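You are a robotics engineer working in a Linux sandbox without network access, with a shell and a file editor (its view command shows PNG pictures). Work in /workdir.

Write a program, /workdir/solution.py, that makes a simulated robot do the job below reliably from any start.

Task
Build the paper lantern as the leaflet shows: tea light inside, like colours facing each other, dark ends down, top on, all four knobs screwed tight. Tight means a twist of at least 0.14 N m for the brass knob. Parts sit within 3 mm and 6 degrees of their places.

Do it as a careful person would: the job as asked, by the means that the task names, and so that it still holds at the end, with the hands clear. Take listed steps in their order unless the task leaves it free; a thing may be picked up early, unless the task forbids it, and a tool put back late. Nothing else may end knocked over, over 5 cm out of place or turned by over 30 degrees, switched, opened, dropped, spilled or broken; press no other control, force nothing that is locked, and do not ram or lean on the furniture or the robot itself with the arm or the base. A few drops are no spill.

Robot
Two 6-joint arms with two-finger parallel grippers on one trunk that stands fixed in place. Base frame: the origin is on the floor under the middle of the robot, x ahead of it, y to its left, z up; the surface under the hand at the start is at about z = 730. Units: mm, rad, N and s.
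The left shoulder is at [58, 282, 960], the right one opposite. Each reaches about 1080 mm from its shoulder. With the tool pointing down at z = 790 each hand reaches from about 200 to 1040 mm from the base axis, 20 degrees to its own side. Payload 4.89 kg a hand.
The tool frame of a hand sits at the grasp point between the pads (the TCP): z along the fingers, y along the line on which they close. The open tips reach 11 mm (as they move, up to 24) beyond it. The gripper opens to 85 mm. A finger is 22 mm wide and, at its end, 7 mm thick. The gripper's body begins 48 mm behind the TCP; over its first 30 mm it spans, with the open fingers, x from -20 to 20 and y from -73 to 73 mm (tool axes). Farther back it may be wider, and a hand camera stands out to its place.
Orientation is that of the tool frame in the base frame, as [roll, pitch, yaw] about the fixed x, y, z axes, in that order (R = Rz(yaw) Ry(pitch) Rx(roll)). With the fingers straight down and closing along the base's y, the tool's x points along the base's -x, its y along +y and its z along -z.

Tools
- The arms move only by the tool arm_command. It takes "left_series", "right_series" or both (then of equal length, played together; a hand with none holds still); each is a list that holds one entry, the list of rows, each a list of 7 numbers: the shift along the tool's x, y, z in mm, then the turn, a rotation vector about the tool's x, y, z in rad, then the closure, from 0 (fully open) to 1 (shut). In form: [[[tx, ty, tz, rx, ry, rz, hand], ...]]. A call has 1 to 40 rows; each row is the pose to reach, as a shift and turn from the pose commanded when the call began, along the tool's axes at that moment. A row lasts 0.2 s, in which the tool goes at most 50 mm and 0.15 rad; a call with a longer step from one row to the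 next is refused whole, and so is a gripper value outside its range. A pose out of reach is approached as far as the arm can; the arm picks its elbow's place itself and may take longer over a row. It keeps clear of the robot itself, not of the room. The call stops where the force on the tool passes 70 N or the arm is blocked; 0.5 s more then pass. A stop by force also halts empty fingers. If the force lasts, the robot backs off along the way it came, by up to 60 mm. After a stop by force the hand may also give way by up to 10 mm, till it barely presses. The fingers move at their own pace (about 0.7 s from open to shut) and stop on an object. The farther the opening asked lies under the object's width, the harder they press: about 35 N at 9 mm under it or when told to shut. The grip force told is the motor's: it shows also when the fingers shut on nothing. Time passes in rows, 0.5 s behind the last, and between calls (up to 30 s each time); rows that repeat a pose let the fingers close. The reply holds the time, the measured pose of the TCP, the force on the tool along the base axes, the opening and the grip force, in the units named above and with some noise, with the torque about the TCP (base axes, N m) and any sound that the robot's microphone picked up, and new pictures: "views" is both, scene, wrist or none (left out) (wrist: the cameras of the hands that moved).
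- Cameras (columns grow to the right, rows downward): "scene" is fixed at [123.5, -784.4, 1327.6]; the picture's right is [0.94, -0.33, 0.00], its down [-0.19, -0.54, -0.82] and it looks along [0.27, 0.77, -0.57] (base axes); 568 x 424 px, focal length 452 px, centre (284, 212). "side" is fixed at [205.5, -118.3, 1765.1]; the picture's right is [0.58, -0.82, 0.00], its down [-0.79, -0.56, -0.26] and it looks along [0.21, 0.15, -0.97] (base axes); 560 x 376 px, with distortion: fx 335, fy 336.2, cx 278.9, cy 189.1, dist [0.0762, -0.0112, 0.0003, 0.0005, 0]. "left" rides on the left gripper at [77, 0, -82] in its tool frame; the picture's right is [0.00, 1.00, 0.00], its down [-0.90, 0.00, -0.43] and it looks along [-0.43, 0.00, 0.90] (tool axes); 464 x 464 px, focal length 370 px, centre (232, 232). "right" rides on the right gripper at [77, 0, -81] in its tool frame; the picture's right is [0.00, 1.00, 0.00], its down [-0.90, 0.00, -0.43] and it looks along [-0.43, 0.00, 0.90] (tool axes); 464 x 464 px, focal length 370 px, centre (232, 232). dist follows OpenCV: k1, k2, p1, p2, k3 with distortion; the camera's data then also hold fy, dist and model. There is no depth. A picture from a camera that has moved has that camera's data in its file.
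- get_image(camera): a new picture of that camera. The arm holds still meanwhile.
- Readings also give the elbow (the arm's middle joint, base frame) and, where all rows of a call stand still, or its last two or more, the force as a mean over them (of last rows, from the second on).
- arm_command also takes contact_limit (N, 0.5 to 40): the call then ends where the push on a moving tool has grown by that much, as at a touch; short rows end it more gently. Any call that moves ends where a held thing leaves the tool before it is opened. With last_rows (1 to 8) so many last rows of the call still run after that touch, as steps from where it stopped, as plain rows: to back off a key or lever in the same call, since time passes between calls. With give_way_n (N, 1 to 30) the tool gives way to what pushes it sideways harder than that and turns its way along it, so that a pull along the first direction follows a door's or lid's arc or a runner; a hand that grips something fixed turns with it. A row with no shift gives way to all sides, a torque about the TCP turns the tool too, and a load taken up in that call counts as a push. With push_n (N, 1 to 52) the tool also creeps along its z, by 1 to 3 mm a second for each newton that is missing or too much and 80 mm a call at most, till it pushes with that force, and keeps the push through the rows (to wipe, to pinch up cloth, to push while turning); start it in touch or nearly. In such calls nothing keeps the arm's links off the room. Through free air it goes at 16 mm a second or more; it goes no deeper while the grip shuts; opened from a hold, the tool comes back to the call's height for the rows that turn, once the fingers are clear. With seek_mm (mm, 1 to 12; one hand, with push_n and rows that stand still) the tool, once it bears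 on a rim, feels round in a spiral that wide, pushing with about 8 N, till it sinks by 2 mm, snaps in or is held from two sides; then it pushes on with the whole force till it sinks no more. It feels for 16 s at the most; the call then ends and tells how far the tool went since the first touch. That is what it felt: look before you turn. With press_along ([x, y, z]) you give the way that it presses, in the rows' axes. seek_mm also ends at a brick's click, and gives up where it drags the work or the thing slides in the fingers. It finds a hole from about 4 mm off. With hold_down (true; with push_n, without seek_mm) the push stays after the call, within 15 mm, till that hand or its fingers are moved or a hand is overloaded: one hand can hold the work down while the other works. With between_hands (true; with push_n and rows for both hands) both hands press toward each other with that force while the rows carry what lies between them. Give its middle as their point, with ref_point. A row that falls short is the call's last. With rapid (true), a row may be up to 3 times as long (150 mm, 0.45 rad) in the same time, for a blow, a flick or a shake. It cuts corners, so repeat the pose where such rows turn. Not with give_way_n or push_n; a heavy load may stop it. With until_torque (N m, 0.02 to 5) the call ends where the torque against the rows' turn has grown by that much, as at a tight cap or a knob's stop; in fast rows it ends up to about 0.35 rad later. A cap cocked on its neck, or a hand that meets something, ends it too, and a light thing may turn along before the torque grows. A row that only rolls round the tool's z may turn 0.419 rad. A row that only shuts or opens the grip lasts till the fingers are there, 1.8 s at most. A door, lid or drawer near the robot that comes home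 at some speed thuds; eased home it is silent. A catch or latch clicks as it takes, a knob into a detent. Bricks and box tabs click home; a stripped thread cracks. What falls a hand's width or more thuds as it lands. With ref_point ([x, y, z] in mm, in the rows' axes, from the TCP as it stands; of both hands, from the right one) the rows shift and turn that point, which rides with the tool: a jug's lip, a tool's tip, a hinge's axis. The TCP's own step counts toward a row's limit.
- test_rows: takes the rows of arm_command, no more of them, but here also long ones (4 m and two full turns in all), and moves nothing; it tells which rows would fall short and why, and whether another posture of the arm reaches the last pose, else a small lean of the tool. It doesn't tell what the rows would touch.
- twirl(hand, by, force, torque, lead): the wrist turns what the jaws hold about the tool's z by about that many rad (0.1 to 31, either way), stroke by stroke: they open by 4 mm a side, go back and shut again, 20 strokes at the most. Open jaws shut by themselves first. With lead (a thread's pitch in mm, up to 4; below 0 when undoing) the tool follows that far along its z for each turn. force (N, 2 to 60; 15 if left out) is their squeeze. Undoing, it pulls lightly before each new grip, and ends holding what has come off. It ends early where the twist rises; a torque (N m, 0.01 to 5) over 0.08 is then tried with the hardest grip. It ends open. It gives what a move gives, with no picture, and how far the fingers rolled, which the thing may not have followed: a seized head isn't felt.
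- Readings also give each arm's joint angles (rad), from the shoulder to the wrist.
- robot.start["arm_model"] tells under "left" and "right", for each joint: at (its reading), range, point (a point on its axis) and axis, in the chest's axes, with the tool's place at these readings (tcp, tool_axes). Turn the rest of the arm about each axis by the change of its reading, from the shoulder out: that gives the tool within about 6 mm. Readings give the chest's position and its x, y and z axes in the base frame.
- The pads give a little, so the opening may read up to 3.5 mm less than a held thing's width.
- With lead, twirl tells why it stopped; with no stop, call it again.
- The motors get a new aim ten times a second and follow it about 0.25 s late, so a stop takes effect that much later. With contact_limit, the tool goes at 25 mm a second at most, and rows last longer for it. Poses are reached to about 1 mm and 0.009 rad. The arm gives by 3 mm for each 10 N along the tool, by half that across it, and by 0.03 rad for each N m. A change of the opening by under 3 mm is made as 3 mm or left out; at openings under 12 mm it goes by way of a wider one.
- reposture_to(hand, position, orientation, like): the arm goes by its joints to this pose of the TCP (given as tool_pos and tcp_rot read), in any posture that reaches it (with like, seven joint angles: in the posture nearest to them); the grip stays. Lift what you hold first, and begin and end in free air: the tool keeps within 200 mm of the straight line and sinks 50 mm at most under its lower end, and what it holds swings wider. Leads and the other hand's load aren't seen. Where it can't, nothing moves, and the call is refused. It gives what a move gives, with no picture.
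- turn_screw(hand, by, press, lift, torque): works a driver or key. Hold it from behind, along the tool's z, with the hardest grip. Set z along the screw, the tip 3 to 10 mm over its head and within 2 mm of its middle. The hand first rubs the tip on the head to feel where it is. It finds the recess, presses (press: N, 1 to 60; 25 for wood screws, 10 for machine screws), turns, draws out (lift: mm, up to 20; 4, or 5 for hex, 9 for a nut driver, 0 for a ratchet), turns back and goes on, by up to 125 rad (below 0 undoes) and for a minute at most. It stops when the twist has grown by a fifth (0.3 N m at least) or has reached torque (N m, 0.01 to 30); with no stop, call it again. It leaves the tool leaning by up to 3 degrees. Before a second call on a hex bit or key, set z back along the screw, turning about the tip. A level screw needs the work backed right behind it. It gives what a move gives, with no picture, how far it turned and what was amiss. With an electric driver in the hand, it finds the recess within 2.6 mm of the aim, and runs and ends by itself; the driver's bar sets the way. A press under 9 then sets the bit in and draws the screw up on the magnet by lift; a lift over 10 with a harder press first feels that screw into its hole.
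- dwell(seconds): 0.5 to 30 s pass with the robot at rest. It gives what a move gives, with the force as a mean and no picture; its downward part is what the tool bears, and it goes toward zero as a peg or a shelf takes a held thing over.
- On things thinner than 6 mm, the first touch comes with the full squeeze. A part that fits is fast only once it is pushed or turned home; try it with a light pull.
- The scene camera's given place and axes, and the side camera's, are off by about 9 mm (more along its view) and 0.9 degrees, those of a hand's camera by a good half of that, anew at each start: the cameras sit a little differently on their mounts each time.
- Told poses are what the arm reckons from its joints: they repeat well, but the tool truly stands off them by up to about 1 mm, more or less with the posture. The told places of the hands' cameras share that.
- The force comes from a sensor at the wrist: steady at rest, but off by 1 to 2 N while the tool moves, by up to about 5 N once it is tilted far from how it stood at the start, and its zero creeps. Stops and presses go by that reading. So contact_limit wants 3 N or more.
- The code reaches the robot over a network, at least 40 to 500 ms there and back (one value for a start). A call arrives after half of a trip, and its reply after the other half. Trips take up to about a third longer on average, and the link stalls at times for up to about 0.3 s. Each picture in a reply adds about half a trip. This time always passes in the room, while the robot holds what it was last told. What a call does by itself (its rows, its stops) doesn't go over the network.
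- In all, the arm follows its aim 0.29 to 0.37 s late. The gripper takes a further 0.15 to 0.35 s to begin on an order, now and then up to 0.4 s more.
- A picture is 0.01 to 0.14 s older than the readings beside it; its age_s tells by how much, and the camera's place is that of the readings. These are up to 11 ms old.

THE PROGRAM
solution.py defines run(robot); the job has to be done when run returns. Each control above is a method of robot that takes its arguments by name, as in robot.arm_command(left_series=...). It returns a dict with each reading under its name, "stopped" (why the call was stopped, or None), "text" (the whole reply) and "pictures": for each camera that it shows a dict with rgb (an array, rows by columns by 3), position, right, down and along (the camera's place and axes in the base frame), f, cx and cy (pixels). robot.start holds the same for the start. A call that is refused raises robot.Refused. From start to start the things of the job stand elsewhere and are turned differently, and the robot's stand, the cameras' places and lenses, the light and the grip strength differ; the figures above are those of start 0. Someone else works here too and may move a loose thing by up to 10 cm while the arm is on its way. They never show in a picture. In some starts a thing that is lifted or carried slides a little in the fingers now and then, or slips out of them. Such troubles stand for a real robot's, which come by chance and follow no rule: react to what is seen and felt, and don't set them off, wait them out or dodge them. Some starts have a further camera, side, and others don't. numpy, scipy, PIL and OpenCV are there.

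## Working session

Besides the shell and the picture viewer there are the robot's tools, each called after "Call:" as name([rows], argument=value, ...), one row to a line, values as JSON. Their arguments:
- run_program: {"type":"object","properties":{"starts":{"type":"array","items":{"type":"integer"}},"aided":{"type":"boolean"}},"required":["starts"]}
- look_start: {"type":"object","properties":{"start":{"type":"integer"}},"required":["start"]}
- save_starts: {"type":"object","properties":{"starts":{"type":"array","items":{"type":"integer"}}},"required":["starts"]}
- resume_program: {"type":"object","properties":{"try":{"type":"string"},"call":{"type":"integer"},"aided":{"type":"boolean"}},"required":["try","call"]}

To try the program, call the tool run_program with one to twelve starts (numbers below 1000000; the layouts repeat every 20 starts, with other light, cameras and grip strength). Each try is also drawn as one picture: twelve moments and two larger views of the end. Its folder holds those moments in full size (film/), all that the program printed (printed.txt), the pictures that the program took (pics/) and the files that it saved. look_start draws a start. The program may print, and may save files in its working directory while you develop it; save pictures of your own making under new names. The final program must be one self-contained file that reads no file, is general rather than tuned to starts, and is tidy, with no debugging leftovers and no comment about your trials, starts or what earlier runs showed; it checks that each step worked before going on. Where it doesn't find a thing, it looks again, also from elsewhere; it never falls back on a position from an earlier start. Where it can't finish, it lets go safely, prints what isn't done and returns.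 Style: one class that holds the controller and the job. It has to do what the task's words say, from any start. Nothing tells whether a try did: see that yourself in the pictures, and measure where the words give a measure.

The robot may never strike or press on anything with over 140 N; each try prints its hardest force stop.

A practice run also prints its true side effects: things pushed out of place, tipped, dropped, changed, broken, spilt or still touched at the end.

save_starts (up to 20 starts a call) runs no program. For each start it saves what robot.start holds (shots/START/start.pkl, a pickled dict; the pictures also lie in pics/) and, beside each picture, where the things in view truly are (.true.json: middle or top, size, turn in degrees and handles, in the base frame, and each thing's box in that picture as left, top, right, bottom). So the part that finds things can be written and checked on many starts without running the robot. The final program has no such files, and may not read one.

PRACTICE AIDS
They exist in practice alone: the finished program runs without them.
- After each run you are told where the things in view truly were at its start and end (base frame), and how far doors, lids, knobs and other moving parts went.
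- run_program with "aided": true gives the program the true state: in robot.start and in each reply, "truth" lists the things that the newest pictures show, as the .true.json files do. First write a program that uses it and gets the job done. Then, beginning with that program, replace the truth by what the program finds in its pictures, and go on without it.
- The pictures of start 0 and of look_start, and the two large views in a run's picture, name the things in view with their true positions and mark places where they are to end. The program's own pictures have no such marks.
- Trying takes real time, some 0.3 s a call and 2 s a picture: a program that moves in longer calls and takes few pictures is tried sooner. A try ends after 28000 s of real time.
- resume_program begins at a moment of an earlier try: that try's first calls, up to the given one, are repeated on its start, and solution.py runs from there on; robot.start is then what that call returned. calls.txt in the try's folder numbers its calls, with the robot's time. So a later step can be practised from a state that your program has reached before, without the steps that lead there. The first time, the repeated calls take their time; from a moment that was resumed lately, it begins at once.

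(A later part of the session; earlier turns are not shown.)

```bash
cd /workdir && ls && cat mk.sh && wc -l src/*.py && awk 'length>120 {print FILENAME": "FNR": "length}' src/*.py
```

```text
__pycache__
callof.py
cases.pkl
dev.py
devtail.py
ed.py
ex1.py
ex10.py
ex2.py
ex3.py
ex4.py
ex5.py
ex6.py
ex6base.py
ex7.py
ex8.py
ex9.py
fix6.pkl
g1.py
g10.py
g11.py
g12.py
g13.py
g14.py
g15.py
g16.py
g2.py
g3.py
g4.py
g5.py
g6.py
g7.py
g8.py
g9.py
h1.py
h2.py
h3.py
h4.py
h5.py
h6.py
h7.py
h8.py
hunted.pkl
k1.py
k2.py
knobsets.pkl
lg.sh
lib.py
mk.sh
mont.py
old1
old2
old3
old4
old5
old6
pics
runs
shots
sm.sh
solution.py
src
start0
t1.py
t10.py
t2.py
t3.py
t4.py
t5.py
t6.py
t7.py
t8.py
t9.py
v
x0.py
x1.py
x2.py
x3.py
x4.py
x5.py
#!/bin/bash
# usage: mk.sh final | mk.sh "python config"
cd /workdir
if [ "$1" = final ]; then cat src/[a-z]_*.py > solution.py; else
cat src/[a-z]_*.py > solution.py; python3 - "$1" >> solution.py <<'P'
import sys
print(open('/workdir/devtail.py').read().replace('#CONFIG','DROP={}; SKIP=(); DATASET=False; SEED=0; MAXDROP=9; AGAIN=0; NOSCREW=0; HANDLINGS=20; TRIES=6\n'+sys.argv[1]))
P
fi
python3 -m py_compile solution.py && wc -l solution.py
    22 src/a_head.py
   138 src/b_geom.py
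   203 src/c_parts.py
   274 src/d_vision.py
   126 src/e_things.py
   171 src/f_hunt.py
   217 src/g_plan.py
   887 src/h_ctl.py
  2038 total
src/c_parts.py: 120: 122
src/g_plan.py: 56: 124
src/g_plan.py: 66: 125
src/g_plan.py: 86: 125
src/g_plan.py: 206: 123
src/h_ctl.py: 254: 121
src/h_ctl.py: 501: 122
src/h_ctl.py: 716: 122
src/h_ctl.py: 853: 124
```

```bash
cd /workdir && cat src/a_head.py src/b_geom.py src/c_parts.py
```

```text
"""Builds the paper lantern: tea light, posts, panels, top and knobs, in the leaflet's order.

Units are mm, rad and N. Poses are 4x4 matrices. Parts are found by fitting their edges in the
pictures of the hand cameras, whose mounts are calibrated at the start of each run.
"""
from collections import Counter
from contextlib import suppress
from itertools import islice, product, takewhile
from types import SimpleNamespace

import cv2
import numpy as np
from scipy import fft, sparse
from scipy.optimize import least_squares
from scipy.sparse.csgraph import dijkstra
from scipy.spatial.transform import Rotation


class Record(SimpleNamespace):
    """Named values; two records are equal only if they are the same one."""
    __eq__, __ne__, __hash__ = object.__eq__, object.__ne__, object.__hash__


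# ---------------------------------------------------------------------------------------- poses

def pose(position=(0, 0, 0), turn=(0, 0, 0)):
    """Pose from a position and a rotation vector."""
    result = np.eye(4)
    result[:3, :3] = cv2.Rodrigues(np.array(turn, float))[0]
    result[:3, 3] = position
    return result


def shift(x=0.0, y=0.0, z=0.0):
    return pose((x, y, z))


def spin(x=0.0, y=0.0, z=0.0):
    return pose(turn=(x, y, z))


def upright(x, y, z, yaw=0.0):
    return pose((x, y, z), (0, 0, yaw))


def at_height(frame, z):
    return shift(z=z - frame[2, 3]) @ frame


def inverse(frame):
    result = np.eye(4)
    result[:3, :3] = frame[:3, :3].T
    result[:3, 3] = -frame[:3, :3].T @ frame[:3, 3]
    return result


def apply(frame, points):
    return np.asarray(points, float) @ frame[:3, :3].T + frame[:3, 3]


def turn_of(frame):
    return Rotation.from_matrix(frame[:3, :3]).as_rotvec()


def yaw_of(frame):
    return np.arctan2(frame[1, 0], frame[0, 0])


def apart(first, second):
    """How much two poses differ, in mm; a turn counts on a lever of 60 mm."""
    change = inverse(first) @ second
    return length(change[:3, 3]) + 60 * length(turn_of(change))


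def wrap(angle, period=2 * np.pi):
    return (angle + period / 2) % period - period / 2


def length(vector):
    return np.linalg.norm(vector, axis=-1)


def unit(vector):
    return vector / (length(vector)[..., None] + 1e-12)


# --------------------------------------------------------------------------------- edge models

def path(corners, step=3.0, trim=1.0):
    """Points along a polyline, as rows of position and direction."""
    corners = np.array(corners, float)
    rows = []
    for a, b in zip(corners[:-1], corners[1:]):
        span = length(b - a)
        count = max(1, round((span - 2 * trim) / step))
        along = trim + (np.arange(count) + 0.5) * (span - 2 * trim) / count
        way = (b - a) / span
        rows.append(np.hstack([a + along[:, None] * way, np.tile(way, (count, 1))]))
    return np.vstack(rows)


def rectangle(half_x, half_y, z, at=(0, 0), **spacing):
    signs = [(1, 1), (-1, 1), (-1, -1), (1, -1), (1, 1)]
    return path([(at[0] + i * half_x, at[1] + j * half_y, z) for i, j in signs], **spacing)


def circle(radius, z, at=(0, 0), count=16):
    angle = np.arange(count) * 2 * np.pi / count
    cos, sin = np.cos(angle), np.sin(angle)
    return np.column_stack([at[0] + radius * cos, at[1] + radius * sin, z + 0 * cos, -sin, cos, 0 * cos])


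def lathe(profile, at=(0, 0)):
    """Surface points of a convex turned shape, from its (radius, height) profile."""
    return np.vstack([circle(radius, z, at, 36)[:, :3] for radius, z in profile])


def block(half_x, half_y, low, high, at=(0, 0)):
    return np.array([[at[0] - half_x, at[1] - half_y, low], [at[0] + half_x, at[1] + half_y, high]], float)


def model(edges=(), hulls=(), blocks=(), marks=None, period=np.pi / 2, **handling):
    """A shape: its sharp edges, convex pieces seen by their outline, blocks that fill it, the level
    edges by which it is searched for, and the turn after which it looks the same (0 if round)."""
    edges = np.vstack([np.zeros((0, 6)), *edges])
    return Record(edges=edges, hulls=list(hulls), solids=[(np.eye(4), np.array(blocks))], period=period,
                  marks=edges if marks is None else np.vstack(marks), **handling)


def solids_of(part, frame):
    return [(frame @ place, blocks) for place, blocks in part.solids]


def assembly(pieces, period=np.pi / 2):
    """One shape from several, each given with its pose in the whole."""
    def carried(lines, place):
        return np.hstack([apply(place, lines[:, :3]), lines[:, 3:] @ place[:3, :3].T])

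    whole = model([carried(part.edges, place) for part, place in pieces],
                  [apply(place, hull) for part, place in pieces for hull in part.hulls],
                  marks=[carried(part.marks, place) for part, place in pieces], period=period)
    whole.solids = [solid for part, place in pieces for solid in solids_of(part, place)]
    return whole


def skin(solids, step):
    """Points all over the solids, about step apart."""
    points = []
    for frame, blocks in solids:
        for low, high in blocks:
            ranges = [np.linspace(a, b, int(np.ceil((b - a) / step)) + 1) for a, b in zip(low, high)]
            grid = np.stack(np.meshgrid(*ranges), -1).reshape(-1, 3)
            points.append(apply(frame, grid[np.any((grid == low) | (grid == high), axis=1)]))
    return np.vstack(points)


def gap(frame, blocks, points):
    """The least distance from the points to the blocks."""
    local = apply(inverse(frame), points)[:, None]
    return length(np.maximum(np.maximum(blocks[:, 0] - local, local - blocks[:, 1]), 0)).min(initial=np.inf)


# --------------------------------------------------------------------------------------- parts
# A part's frame has its origin in the middle of its foot and z up. A part that is handled also has:
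# width (between the fingers, along its y), waist (the height at which the fingers aim), grip (the
# TCP's height when it is taken from above), height, and peek (where it is held, from its seat and
# with y outward, so that the camera sees both it and the seat).

TABLE_HEIGHT = 730.0
CORNERS = [(50, 50), (50, -50), (-50, 50), (-50, -50)]
BASE_HEIGHT, SOCKET_FLOOR, ROD_HEIGHT = 22.0, 17.0, 144.5
POST_HEIGHT, PANEL_HEIGHT, PLATE_HEIGHT, HANDLE_HEIGHT = 110.0, 104.0, 8.0, 46.0
LIGHT_HEIGHT, KNOB_HEIGHT, BOARD_HEIGHT, RACK_HEIGHT = 17.0, 21.5, 8.0, 36.0
WALL_HEIGHT = SOCKET_FLOOR + POST_HEIGHT
RACK_SLOTS = [shift(0, y, BOARD_HEIGHT) for y in (-67.5, -22.5, 22.5, 67.5)]
PANEL_SPANS = (PANEL_HEIGHT, 88.0)
THREAD_PITCH = 0.8


def base_model():
    face = [rectangle(68, 68, BASE_HEIGHT, trim=3), circle(20, BASE_HEIGHT, count=32),
            *(rectangle(9.8, 9.8, BASE_HEIGHT, at, step=4, trim=1.5) for at in CORNERS)]
    rod = [(2.3, BASE_HEIGHT), (2.3, ROD_HEIGHT - 15), (2.5, ROD_HEIGHT - 1.3), (1.2, ROD_HEIGHT)]
    blocks = [block(68, 68, 0, SOCKET_FLOOR), *(block(1.5, 1.5, SOCKET_FLOOR, ROD_HEIGHT - 1, at) for at in CORNERS)]
    return model(face, [lathe(rod, at) for at in CORNERS], blocks, name="base")


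def light_model():
    blocks = [*(block(*half, 0, LIGHT_HEIGHT) for half in ((17, 8), (13, 13), (8, 17))), block(3, 3, 0, 35)]
    return model([circle(19, LIGHT_HEIGHT, count=48)], [lathe([(19, 0), (19, LIGHT_HEIGHT)])], blocks,
                 period=0, shade=0.8,
                 name="tea light", width=38.0, grip=30.0, waist=11.0, height=LIGHT_HEIGHT, peek=(0, 0, 170))


def post_model():
    quarter = [(8.8, 1.75), (8.8, 8.8), (1.75, 8.8), (1.75, 4.9), (-1.75, 4.9)]
    ring = np.vstack([apply(spin(z=k * np.pi / 2), [(x, y, 0) for x, y in quarter]) for k in range(4)])
    ring = np.vstack([ring, ring[:1]])
    head = [path(ring + (0, 0, POST_HEIGHT), 1.5, 0.7), circle(3.25, POST_HEIGHT)]
    sides = [path([(x, y, 0), (x, y, POST_HEIGHT)], 6, 2) for x, y, _ in ring[:-1] if max(abs(x), abs(y)) > 8]
    blocks = [block(4.9, 4.9, 0, POST_HEIGHT),
              *(block(3.52, 3.52, 0, POST_HEIGHT, 0.1055 * np.array(at)) for at in CORNERS)]
    return model([*head, *sides, path(ring, 1.5, 0.7)], blocks=blocks, marks=head,
                 name="post", width=17.6, grip=100.0, waist=90.0, height=POST_HEIGHT, peek=(0, 0, 160))


def panel_model():
    head = [path([(-44, y, PANEL_HEIGHT), (44, y, PANEL_HEIGHT)], 2.5) for y in (-1.15, 1.15)]
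    rest = [path([(-44, y, PANEL_HEIGHT), (-44, y, 0), (44, y, 0), (44, y, PANEL_HEIGHT)], 4) for y in (-1.15, 1.15)]
    ends = [path([(x, -1, z), (x, 1, z)], 0.3, 0.4) for x in (-44, 44) for z in (0, PANEL_HEIGHT)]
    return model([*head, *rest, *ends], blocks=[block(44, 1.15, 0, PANEL_HEIGHT)], marks=head, period=np.pi,
                 name="panel", width=2.3, grip=94.0, waist=85.0, height=PANEL_HEIGHT, peek=(0, 27, 145))


def top_model():
    face = [rectangle(68, 68, PLATE_HEIGHT, trim=3), rectangle(36, 36, PLATE_HEIGHT, trim=3),
            *(circle(3.05, PLATE_HEIGHT, at) for at in CORNERS)]
    ring = circle(1, 0, count=24)[:, :2]
    bar = [(x, y, HANDLE_HEIGHT - 7 + z) for x in (-49, 49) for y, z in 4.6 * np.sign(ring.round(6)) + 2.4 * ring]
    blocks = [block(51, 6, HANDLE_HEIGHT - 13, HANDLE_HEIGHT - 1),
              *(block(7, 7, PLATE_HEIGHT, HANDLE_HEIGHT - 13, (x, 0)) for x in (-43, 43)),
              *(block(16, 68, 0, PLATE_HEIGHT, (x, 0)) for x in (-52, 52)),
              *(block(68, 16, 0, PLATE_HEIGHT, (0, y)) for y in (-52, 52))]
    return model(face, [np.array(bar)], blocks, [*face, rectangle(51, 7, HANDLE_HEIGHT - 4, trim=3)], np.pi,
                 name="top", width=14.0, grip=44.0, waist=38.0, height=HANDLE_HEIGHT, peek=(30, 0, 40))


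def knob_model():
    collar, body = lathe([(7, 0), (7, 3.2)]), lathe([(7.6, 3), (10.6, 6), (10.6, 15.5), (6.9, KNOB_HEIGHT)])
    ribs = [(9.2, 4.6, -0.8), *((10.6, z, 0) for z in np.arange(7.5, 15, 1.5)), (9.8, 16.8, 0.55), (8.6, 18.7, 0.55)]
    flutes = [spin(z=turn) @ shift(radius, 0, z) @ spin(y=-slope)
              for turn in np.arange(60) * np.pi / 30 for radius, z, slope in ribs]
    return model([circle(6.8, KNOB_HEIGHT, count=20), circle(6.8, 0, count=20)], [collar, body],
                 [block(7.2, 7.2, 4, 17), block(4.8, 4.8, 0, KNOB_HEIGHT)], period=0,
                 flutes=np.array(flutes), resting_tilts=(1.03, 1.53, 2.13), shade=0.6,
                 name="knob", width=21.0, grip=28.0, waist=11.0, height=KNOB_HEIGHT, peek=(25, 0, 44))


def holder_model():
    pegs = [block(2, 2, 0, top, (x, y)) for x in (-75, -25, 25, 75) for y, top in ((62, 38), (-65, 14))]
    return model([rectangle(99.6, 94.8, BOARD_HEIGHT, trim=3)], blocks=[block(99.6, 94.8, 0, BOARD_HEIGHT), *pegs],
                 period=np.pi, name="post holder", height=BOARD_HEIGHT)


def rack_model():
    faces = [rectangle(64.8, 95, BOARD_HEIGHT, trim=3), rectangle(55, 85, RACK_HEIGHT, trim=3)]
    return model(faces, blocks=[block(64.8, 95, 0, BOARD_HEIGHT), block(55, 85, 0, RACK_HEIGHT)],
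                 period=np.pi, name="panel rack", height=RACK_HEIGHT)


BASE, LIGHT, POST, PANEL, TOP = base_model(), light_model(), post_model(), panel_model(), top_model()
KNOB, HOLDER, RACK = knob_model(), holder_model(), rack_model()
LARGE = (RACK, HOLDER, TOP)
FULL_RACK = assembly([(RACK, shift()), *((PANEL, slot) for slot in RACK_SLOTS)], np.pi)


def loose(part, frame, colour=None, fallen=False):
    return Record(part=part, frame=frame, colour=colour, fallen=fallen)


def middle_of(part, frame):
    return apply(frame, (0, 0, part.height / 2))


def head_of(part):
    """The part as far as it shows from above."""
    return Record(**{**vars(part), "edges": part.marks})


def turned_over(part, frame):
    return frame @ shift(z=part.height) @ spin(y=np.pi)


def stands(frame):
    return frame[2, 2] > 0.99


def panel_edges(frame):
    """Frames in the middles of a panel's head, one side, foot and other side, with z pointing outward."""
    return [frame @ shift(z=PANEL_HEIGHT / 2) @ spin(y=k * np.pi / 2) @ shift(z=PANEL_SPANS[k % 2] / 2) for k in range(4)]


def leaflet():
    """The steps in their order: which hand brings which part to which seat in the base's frame."""
    def step(hand, part, seat, colour=None):
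        return Record(hand=hand, part=part, seat=seat, colour=colour, begun=False, handlings=0)

    sides = [(-1, "orange"), (0, "pink"), (1, "orange"), (2, "pink")]
    return [step("right", LIGHT, shift(z=SOCKET_FLOOR)),
            *(step("right", POST, shift(*at, SOCKET_FLOOR)) for at in CORNERS),
            *(step("left", PANEL, spin(z=k * np.pi / 2) @ shift(0, 50, BASE_HEIGHT), colour) for k, colour in sides),
            step("left", TOP, upright(0, 0, WALL_HEIGHT, np.pi / 2)),
            *(step("right", KNOB, shift(*at, WALL_HEIGHT + PLATE_HEIGHT)) for at in CORNERS)]


# ------------------------------------------------------------------------------------ the hand

HANDS = ("left", "right")
FULL_OPENING = 85.0
FINGER_HALF_WIDTH = 11.0
CAMERA_PLACE = np.array([77.0, 0.0, -82.0])
CAMERA_LEAN = 0.445
STAND = np.array([block(3, 560, 720, 800, (160, 0))])


def hand_down(x, y, z, yaw=0.0, lean=0.0):
    """A tool pose with the fingers down. At yaw 0 the camera is on the robot's side; a positive
    lean tips the wrist away from the camera's side."""
    return upright(x, y, z, yaw) @ spin(y=np.pi + lean)


def hand_yaw(tool):
    return np.arctan2(-tool[0, 1], tool[1, 1])


def halfway(first, second):
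    """The tool pose between two others that turns the wrist the way that it can."""
    tilts = [turn_of(inverse(hand_down(0, 0, 0, hand_yaw(tool))) @ tool) for tool in (first, second)]
    level = hand_down(*(first[:3, 3] + second[:3, 3]) / 2, (hand_yaw(first) + hand_yaw(second)) / 2)
    return level @ pose(turn=np.mean(tilts, axis=0))


def viewpoint(target, distance, yaw=0.0, lean=CAMERA_LEAN):
    """The tool pose from which the camera has target in the middle of its picture, this far away."""
    along = np.array([-np.sin(CAMERA_LEAN), 0, np.cos(CAMERA_LEAN)])
    return hand_down(*target, yaw, lean) @ shift(*-(CAMERA_PLACE + distance * along))


def tip_depth(opening):
    """How far the finger tips reach beyond the TCP."""
    return np.sqrt(57.0 ** 2 - (opening / 2 - 6.3) ** 2) - 33.0


def finger_blocks(opening):
    tip = tip_depth(opening)
    return np.array([block(half_x, half_y, low, high, (0, side * (opening / 2 + half_y - 0.5)))
                     for side in (-1, 1)
                     for half_x, half_y, low, high in ((12, 4.5, tip - 39, tip + 1), (10, 8, tip - 39, tip - 5),
                                                       (19, 16, -90, tip - 37))])


def hand_blocks(opening):
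    """Fingers, body, camera with its bracket, and wrist."""
    return np.array([*finger_blocks(opening), block(20, 65, -105, -48), block(48, 40, -200, -85, (-9, 0)),
                     block(50, 15, -115, -72, (52, 0)), block(70, 70, -330, -200)])


def bite_room(tool, width, depth):
    """How far the finger tips may reach past a point that lies depth above a floor."""
    slant = np.abs(tool[2, :3])
    return (depth - 1.5 - FINGER_HALF_WIDTH * slant[0] - (width / 2 + 16) * slant[1]) / slant[2]


def setback(part, bite):
    """The shift from a part's waist to the TCP, so that the finger tips reach at most bite past the waist."""
    return shift(z=-max(part.grip - part.waist, tip_depth(part.width) - bite))


def clearance(tool, opening, points):
    """The least distance, up to 15 mm, from the hand to the points."""
    local = apply(inverse(tool), points)
    near = np.all((local > (-85, -90, -345)) & (local < (117, 90, 40)), axis=1)
    return min(gap(shift(), hand_blocks(opening), local[near]), 15.0)
```

```bash
cd /workdir && cat src/d_vision.py src/e_things.py
```

```text
# -------------------------------------------------------------------------------------- vision

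# Brightness and two colour differences; colour counts more, since shadows hardly change it.
OPPONENT = np.array([[0.3, 0.5, 0.2], [1.2, -1.2, 0.0], [0.45, 0.45, -0.9]], np.float32)


def camera_pose(picture):
    frame = shift(*picture["position"])
    axes = np.column_stack([picture["right"], picture["down"], picture["along"]])
    frame[:3, :3] = Rotation.from_matrix(axes).as_matrix()
    return frame


def make_shot(picture, tool, opening, mount):
    """A hand camera's picture with its pose and the blocks of the fingers in front of it."""
    rgb = np.asarray(picture["rgb"], np.float32)
    return Record(rgb=rgb, image=cv2.GaussianBlur(rgb @ OPPONENT.T, (0, 0), 0.6), tool=tool, camera=tool @ mount,
                  f=picture["f"], centre=np.array([picture["cx"], picture["cy"]]) - 0.5,
                  screens=[(tool, finger_blocks(opening))])


def project(shot, points):
    local = apply(inverse(shot.camera), points)
    return shot.centre + shot.f * local[..., :2] / np.maximum(local[..., 2:], 1.0)


def on_plane(shot, pixels, z):
    """Where the rays through these pixels meet the level plane at height z."""
    flat = (np.asarray(pixels, float) - shot.centre) / shot.f
    rays = np.concatenate([flat, np.ones_like(flat[..., :1])], -1) @ shot.camera[:3, :3].T
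    eye = shot.camera[:3, 3]
    return eye + rays * (z - eye[2]) / np.minimum(rays[..., 2:], -1e-3)


def sample(image, pixels):
    grid = np.asarray(pixels, np.float32)
    flat = grid.reshape(-1, grid.shape[-2], 2)
    values = cv2.remap(image, flat, None, cv2.INTER_LINEAR, borderMode=cv2.BORDER_REPLICATE)
    return values.reshape(grid.shape[:-1] + image.shape[2:])


def hidden(eye, points, screens):
    """Which points have a block between them and the eye."""
    result = np.zeros(len(points), bool)
    for frame, blocks in screens:
        into = inverse(frame)
        start = apply(into, eye)
        rays = apply(into, points) - start
        reach = 1 - 0.3 / length(rays)
        rays[np.abs(rays) < 1e-9] = 1e-9
        a, b = (blocks[:, :1] + 0.1 - start) / rays, (blocks[:, 1:] - 0.1 - start) / rays
        enter, leave = np.minimum(a, b).max(2), np.maximum(a, b).min(2)
        result |= np.any((enter < leave) & (enter < reach) & (leave > 0), axis=0)
    return result


def visible(shot, points, screens=(), border=4):
    """Which points lie in the picture with no block between them and the camera."""
    pixels = project(shot, points)
    size = np.array(shot.rgb.shape[1::-1])
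    seen = np.all((pixels > border) & (pixels < size - 1 - border), axis=1)
    seen &= apply(inverse(shot.camera), points)[:, 2] > 20
    return seen & ~hidden(shot.camera[:3, 3], points, [*shot.screens, *screens])


def outline(shot, frame, hull, step=4.0):
    """Points, about step pixels apart, on the outline of a convex shape, in the shape's frame."""
    pixels = project(shot, apply(frame, hull)).astype(np.float32)
    order = cv2.convexHull(pixels, returnPoints=False).ravel()
    order = np.append(order, order[0])
    run = np.concatenate([[0], np.cumsum(length(np.diff(pixels[order], axis=0)))])
    places = np.linspace(0, run[-1], int(np.clip(run[-1] / step, 16, 120)), endpoint=False)
    side = np.clip(np.searchsorted(run, places, "right") - 1, 0, len(order) - 2)
    part = (places - run[side]) / np.maximum(run[side + 1] - run[side], 1e-6)
    a, b = hull[order[side]], hull[order[side + 1]]
    return np.hstack([a + part[:, None] * (b - a), unit(b - a)])


def edges_in_view(shot, part, frame, screens=()):
    """The part's sharp edges and the outline of its convex pieces, where nothing hides them."""
    rims = [outline(shot, frame, hull) for hull in part.hulls]
    shapes = [project(shot, apply(frame, rim[:, :3])).astype(np.float32) for rim in rims]
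    for k, (rim, shape) in enumerate(zip(rims, shapes)):
        others = shapes[:k] + shapes[k + 1:]
        rims[k] = rim[[all(cv2.pointPolygonTest(other, pixel, False) < 0 for other in others)
                       for pixel in shape.tolist()]]
    edges = np.vstack([part.edges, *rims])
    return edges[visible(shot, apply(frame, edges[:, :3]), [*solids_of(part, frame), *screens])]


def match_edges(shot, part, frame, reach, screens=()):
    """For each model edge point in view, the picture edge that lies within reach pixels of it."""
    edges = edges_in_view(shot, part, frame, screens)
    points = apply(frame, edges[:, :3])
    pixels = project(shot, points)
    along = unit(project(shot, points + 0.2 * edges[:, 3:] @ frame[:3, :3].T) - pixels)
    across = along[:, ::-1] * (1, -1)
    if not len(edges):
        return Record(points=points, pixels=pixels, across=across, weight=np.zeros(0), offset=np.zeros(0))
    steps = np.arange(-np.ceil(reach) - 1.5, np.ceil(reach) + 1.6, 0.5)
    line = pixels[:, None] + steps[None, :, None] * across[:, None]
    profile = sum(sample(shot.image, line + k * along[:, None]) for k in (-1.2, 0, 1.2)) / 3
    slope = length(profile[:, 2:] - profile[:, :-2]) / (profile[:, :, 0].mean(1, keepdims=True) + 25)
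    left, middle, right = slope[:, :-2], slope[:, 1:-1], slope[:, 2:]
    places = steps[2:-2] + 0.25 * (right - left) / np.maximum(2 * middle - left - right, 1e-6)
    strength = np.where((middle >= left) & (middle > right), middle, 0)
    best = np.argmax(np.sqrt(strength) * np.exp(-np.minimum(places / reach, 9) ** 2), axis=1)
    rows = np.arange(len(edges))
    weight = np.clip((strength[rows, best] - 0.02) / 0.04, 0, 1)
    offset = np.where(weight > 0, places[rows, best], 0)
    return Record(points=edges[:, :3], pixels=pixels + offset[:, None] * across, across=across,
                  weight=weight, offset=offset)


def misfit(shot, frame, match):
    return np.sum((project(shot, apply(frame, match.points)) - match.pixels) * match.across, axis=1)


def adjust(scene, spread, reach=6.0):
    """Fits parameters to the pictures' edges, by reweighted least squares from coarse to fine.

    scene(values) lists (shot, part, frame, screens); spread is each value's expected size.
    Gives the values, the share of the model's edges that were met, their number and the covariance.
    """
    spread = np.asarray(spread, float)
    values = np.zeros(len(spread))
    normal = np.eye(len(spread))
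    reaches = [r for r in (12.0, 8.0, 5.5, 3.5) if r <= reach * 1.1] + [2.5, 1.8, 1.5]
    for now in reaches:
        matches = [match_edges(*view[:3], now, view[3]) for view in scene(values * spread)]
        weight = np.concatenate([match.weight for match in matches])

        def errors(at):
            return np.concatenate([misfit(view[0], view[2], match)
                                   for view, match in zip(scene(at * spread), matches)])

        error = errors(values)
        slopes = np.column_stack([(errors(values + 1e-3 * way) - error) / 1e-3 for way in np.eye(len(spread))])
        step = np.zeros(len(spread))
        for width in (now, now / 2, now / 3, now / 4):
            trust = weight / (1 + ((error + slopes @ step) / width) ** 2) ** 2
            normal = slopes.T @ (slopes * trust[:, None]) + np.eye(len(spread))
            step = -np.linalg.solve(normal, slopes.T @ (trust * error) + values)
        values += step
    met = np.sum(weight * (np.abs(errors(values)) < 0.9))
    return Record(values=values * spread, support=met / max(len(weight), 1), count=met,
                  sigma=np.sqrt(np.diag(np.linalg.inv(normal))) * spread)


def fit(shots, part, frame, spread, reach=6.0, screens=(), pivot=0.0):
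    """Refines a part's pose. spread says how far it may be off along its own axes, and about them
    at the height pivot."""
    spread = np.asarray(spread, float)
    free = np.flatnonzero(spread)

    def moved(values):
        change = np.zeros(6)
        change[free] = values
        return frame @ shift(z=pivot) @ pose(change[:3], change[3:]) @ shift(z=-pivot)

    result = adjust(lambda values: [(shot, part, moved(values), screens) for shot in shots], spread[free], reach)
    result.frame = moved(result.values)
    return result


def level_grid(middle, half, cell, z):
    """Points of a square level grid, as rows (y) by columns (x) by 3."""
    steps = np.arange(-round(half / cell), round(half / cell) + 1) * cell
    x, y = np.meshgrid(middle[0] + steps, middle[1] + steps)
    return np.stack([x, y, np.full_like(x, z)], -1)


def edge_directions(image, faint):
    """Edge strength (0 to 1) and doubled direction of the slope, as complex numbers."""
    scale = 8 * (cv2.blur(image[..., 0], (7, 7)) + 25)[..., None]
    slope = cv2.Sobel(image, cv2.CV_32F, 1, 0) / scale + 1j * cv2.Sobel(image, cv2.CV_32F, 0, 1) / scale
    field = (slope ** 2).sum(-1)
    return (field / (np.abs(field) + faint ** 2)).astype(np.complex64)


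def edge_field(shot, grid):
    """The edge directions of the picture laid on a grid."""
    pixels = project(shot, grid)
    inside = np.all((pixels > 2) & (pixels < np.array(shot.rgb.shape[1::-1]) - 3), axis=-1)
    return edge_directions(cv2.GaussianBlur(sample(shot.image, pixels), (0, 0), 0.6), 0.035) * inside


def search(shot, part, z, middle, radius, yaw=0.0, swing=np.pi, count=4):
    """The likeliest level poses of a part at height z, within radius of middle and swing of yaw."""
    size = length(part.marks[:, :2]).max()
    cell = max(length(shot.camera[:3, 3] - (*middle[:2], z + part.marks[:, 2].max())) / shot.f, size / 70, 0.5)
    heights = np.round(part.marks[:, 2] / 2) * 2
    levels = np.unique(heights)
    grid = level_grid(middle, radius + size + 3 * cell, cell, z)
    shape = (fft.next_fast_len(len(grid)),) * 2
    spectra = [fft.fft2(edge_field(shot, grid + (0, 0, level)), shape) for level in levels]
    swing = min(swing, part.period / 2)
    turns = max(1, int(np.ceil(swing * size / cell)))
    best, best_yaw = np.full(grid.shape[:2], -1.0), np.zeros(grid.shape[:2])
    for angle in yaw + (2 * np.arange(turns) + 1 - turns) * swing / turns:
        turn = spin(z=angle)
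        cells = np.round(apply(turn, part.marks[:, :3])[:, :2] / cell).astype(int)
        ways = apply(turn, part.marks[:, 3:])
        normals = -(ways[:, 0] + 1j * ways[:, 1]) ** 2
        total = 0
        for level, spectrum in zip(levels, spectra):
            on = heights == level
            stamp = np.zeros(shape, np.complex64)
            np.add.at(stamp, (cells[on, 1], cells[on, 0]), normals[on])
            total = total + spectrum * fft.fft2(stamp).conj()
        score = fft.ifft2(total).real[:len(grid), :len(grid)] / len(cells)
        best_yaw[score > best] = angle
        best = np.maximum(best, score)
    best[length(grid[..., :2] - middle[:2]) > radius] = -1
    found = []
    while len(found) < count and best.max() > 0.12:
        at = np.unravel_index(best.argmax(), best.shape)
        found.append(Record(frame=upright(*grid[at], best_yaw[at]), score=best[at]))
        best[length(grid - grid[at]) < max(3 * cell, size / 12)] = -1
    return found


def find(shot, part, z, middle, radius, yaw=0.0, swing=np.pi, screens=(), count=4):
    """Searches for a part that stands level at height z and fits it; the best candidates first."""
    fits = [fit([shot], part, hit.frame, [3, 3, 0.3, 0, 0, 0.05 * (part.period > 0)], 3.5, screens)
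            for hit in search(shot, part, z, middle, radius, yaw, swing, count)]
    return sorted(fits, key=lambda result: -result.count)


def find_base(shot, middle, radius, yaw=0.0, swing=np.pi):
    """The base as a camera that isn't calibrated yet sees it: at another height, and tilted."""
    spread = [3, 3, 6, 0.015, 0.015, 0.05]
    fits = [fit([shot], BASE, hit.frame, spread, 5.5)
            for rise in (-12, 0, 12) for hit in search(shot, BASE, TABLE_HEIGHT + rise, middle, radius, yaw, swing, 2)]
    best = max(fits, key=lambda result: result.count, default=None)
    best = best and fit([shot], BASE, best.frame, spread, 3.5)
    return best.frame if best and best.support > 0.7 and best.count > 150 else None


def recast(shot, mount_fix):
    return Record(**{**vars(shot), "camera": shot.camera @ mount_fix})


def solve_mount(shots, frames):
    """The camera's true place on its mount, from the base's apparent poses in several shots.
    Gives the correction to the camera's pose, the base's pose and each shot's support."""
    relative = [inverse(shot.camera) @ frame for shot, frame in zip(shots, frames)]
    start = upright(*np.median([frame[:3, 3] for frame in frames], axis=0), yaw_of(frames[0]))

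    def unpack(values):
        return pose(values[:3], values[3:6]), start @ upright(*values[6:])

    def errors(values):
        fix, base = unpack(values)
        gaps = [inverse(base) @ shot.camera @ fix @ seen for shot, seen in zip(shots, relative)]
        return np.concatenate([*(np.append(gap[:3, 3], 150 * turn_of(gap)) for gap in gaps),
                               values[:3] / 20, values[3:6] * 20])

    rough = least_squares(errors, np.zeros(10), loss="soft_l1", f_scale=0.5).x

    def scene(values):
        fix, base = unpack(rough + values)
        return [(recast(shot, fix), BASE, base, ()) for shot in shots]

    fix, base = unpack(rough + adjust(scene, [3, 3, 3, 0.01, 0.01, 0.01, 3, 3, 3, 0.01], 3.5).values)
    return fix, base, [support(recast(shot, fix), BASE, base) for shot in shots]


def support(shot, part, frame, screens=()):
    """The share of a part's edges in view that the picture shows where they should be."""
    match = match_edges(shot, part, frame, 1.5, screens)
    return np.sum(match.weight * (np.abs(match.offset) < 1.0)) / max(len(match.weight), 1)



# ------------------------------------------------------------------------- recognising the parts

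def brass_spots(shot, z):
    """Where, at height z, the picture shows patches of brass with the size and shape of a knob."""
    rgb = cv2.GaussianBlur(shot.rgb, (0, 0), 0.8)
    grey = rgb[np.ptp(rgb, axis=2) < 0.25 * rgb.max(axis=2)]
    red, green, blue = np.moveaxis(rgb / unit(np.median(grey, axis=0)), 2, 0)
    light = red + green + blue + 20
    yellow = (np.minimum(red, green) - blue) / light
    rows, columns = np.indices(light.shape)
    _, _, stats, seeds = cv2.connectedComponentsWithStats((yellow > 0.16).astype(np.uint8))
    spots = []
    for seed, area in zip(seeds[1:], stats[1:, cv2.CC_STAT_AREA]):
        size = KNOB.width * shot.f / apply(inverse(shot.camera), on_plane(shot, seed, z))[2]
        if not 0.08 < area / size ** 2 < 1.6:
            continue
        away = np.hypot(columns - seed[0], rows - seed[1]) / size
        ring = (away > 0.9) & (away < 1.3)
        metal = (yellow > np.median(yellow[ring]) / 2 + 0.1) | (light > 1.45 * np.median(light[ring]))
        metal = cv2.morphologyEx((metal & (away < 1.1)).astype(np.uint8), cv2.MORPH_CLOSE, np.ones((3, 3)))
        contours = cv2.findContours(metal, cv2.RETR_EXTERNAL, cv2.CHAIN_APPROX_SIMPLE)[0]
        if contours:
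            middle, sides, _ = cv2.minAreaRect(max(contours, key=lambda c: cv2.pointPolygonTest(c, seed, True)))
            spot = on_plane(shot, middle, z)
            if min(sides) > 0.6 * size and max(sides) < 1.6 * size and all(length(spot - s) > 8 for s in spots):
                spots.append(spot)
    return spots


def crossing(shots, points):
    """The point that is nearest to the rays from each shot's camera through its point."""
    eyes = [shot.camera[:3, 3] for shot in shots]
    across = [np.eye(3) - np.outer(way, way) for way in unit(np.subtract(points, eyes))]
    pull = 1e-3 * np.eye(3)
    return np.linalg.solve(sum(across) + pull, sum(a @ eye for a, eye in zip(across, eyes)) + pull @ points[0])


def flute_score(shot, frame):
    """How well the grain of a picture runs along the flutes of a knob in this pose."""
    outward, _, ways, points = np.moveaxis((frame @ KNOB.flutes)[:, :3], 2, 0)
    facing = np.sum(outward * unit(shot.camera[:3, 3] - points), axis=1)
    pixels = project(shot, points)
    along = unit(project(shot, points + 0.2 * ways) - pixels)
    over, down = ((sample(shot.image, pixels + way) - sample(shot.image, pixels - way))[:, 0] ** 2
                  for way in (along[:, ::-1] * (1, -1), along))
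    faint = (0.025 * (sample(shot.image, pixels)[:, 0] + 25)) ** 2
    return np.sum((facing > 0.4) * facing * (over - down) / (over + down + faint)) / (0.25 * len(points))


def dark_foot(shot, part, frame):
    """How much more the middle of a part's foot shows something dark than that of its head: a bore, a flame."""
    patch, score = level_grid((0, 0), part.width / 7, 1, 0).reshape(-1, 3), 0.0
    for end, sign in ((frame, 1), (turned_over(part, frame), -1)):
        if end[:3, 2] @ unit(shot.camera[:3, 3] - end[:3, 3]) < -0.25:
            shades = sample(shot.image, project(shot, apply(end, patch)))[:, 0]
            score += sign * (part.shade - shades.min() / np.percentile(shades, 75))
    return score


def knob_pose(shots, middle, screens):
    """The pose of the knob that several close pictures show near middle, on whichever face it rests."""
    def likeness(frame, bore=0):
        return np.mean([flute_score(shot, frame) + bore * dark_foot(shot, KNOB, frame) for shot in shots])

    spots = [min(brass_spots(shot, middle[2]), key=lambda spot: length(spot - middle), default=None) for shot in shots]
    seen = [(shot, spot) for shot, spot in zip(shots, spots) if spot is not None and length(spot - middle) < 20]
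    if len(seen) > 1:
        middle = crossing(*zip(*seen))
    frames = [shift(*middle) @ spin(y=tilt) @ shift(z=-KNOB.waist) for tilt in (0, np.pi)]
    for tilt in KNOB.resting_tilts:
        turned = [shift(*middle) @ spin(z=k * np.pi / 24) @ spin(y=tilt) @ shift(z=-KNOB.waist) for k in range(48)]
        turned.sort(key=lambda frame: -likeness(frame))
        frames += [turned[0], next(frame for frame in turned if frame[:2, 2] @ turned[0][:2, 2] < 0)]
    fits = [settle(shots, KNOB, frame, screens) for frame in frames]
    return max(fits, key=lambda result: result.support + likeness(result.frame, 1)).frame


def colour_at(shot, points, screens=()):
    """The median colour of those of the points that are in view."""
    seen = points[visible(shot, points, screens)]
    return np.median(sample(shot.rgb, project(shot, seen)), axis=0) if len(seen) else np.full(3, np.nan)


def panel_tint(shot, frame, screens):
    """How much greener than blue a panel's face is: more for orange than for pink."""
    side = 1.3 * np.sign(apply(inverse(frame), shot.camera[:3, 3])[1])
    face = [(x, side, z) for x in range(-36, 37, 6) for z in range(50, 99, 6)]
    red, green, blue = colour_at(shot, apply(frame, face), screens)
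    return (green - blue) / red


def panel_offsets(shot, frame):
    """How far an upright held panel is off along its head, or else downward, by where its bright head ends."""
    places = np.arange(-60, -30, 0.1)
    line = project(shot, apply(frame, [[(x, y, PANEL_HEIGHT) for x in places] for y in (-0.4, 0, 0.4)]))
    light = cv2.GaussianBlur(sample(shot.image, line)[..., 0].mean(0)[None], (0, 0), 2)[0]
    end = places[5 + np.argmax(light[10:] - light[:-10])]
    eye = apply(inverse(frame), shot.camera[:3, 3])
    return end + 44, (end + 44) * (PANEL_HEIGHT - eye[2]) / (end - eye[0])


def along_ray(shot, part, frame, rise):
    """The pose that is higher by rise, and in which the part's head stays in its place in the picture."""
    ray = apply(frame, (0, 0, part.height)) - shot.camera[:3, 3]
    return shift(*(ray * rise / ray[2])) @ frame


def settle(shots, part, frame, screens=()):
    """Fits a loose part that stands or lies about as in frame."""
    if part is KNOB and not stands(frame):
        return fit(shots, part, frame, [1, 1, 1, 0.06, 0.04, 0], 3.5, screens, part.waist)
    if not stands(frame):
        return fit(shots, part, frame, [2, 2, 2, 0.04, 0.04, 0.1 * (part.period > 0)], 5.5, screens, part.height / 2)
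    if part.name == PANEL.name:
        rack = [(frame, np.array([block(55, 20, 0, RACK_HEIGHT - BOARD_HEIGHT)]))]
        return fit(shots, part, frame, [2, 2, 0.1, 0.02, 0, 0.03], 5.5, [*rack, *screens], part.height)
    return fit(shots, part, frame, [3, 3, 1, 0, 0, 0.05 * (part.period > 0)], 8, screens)


def examine(shots, part, frame, screens=()):
    """A loose part's pose from several pictures, given how it looked in the first one."""
    rises = (0, BOARD_HEIGHT, -BOARD_HEIGHT) if stands(frame) and part is not PANEL else (0,)
    fits = [settle(shots, part, along_ray(shots[0], part, frame, rise), screens) for rise in rises]
    return max(fits, key=lambda result: result.support + 0.1 * (result is fits[0]))
```

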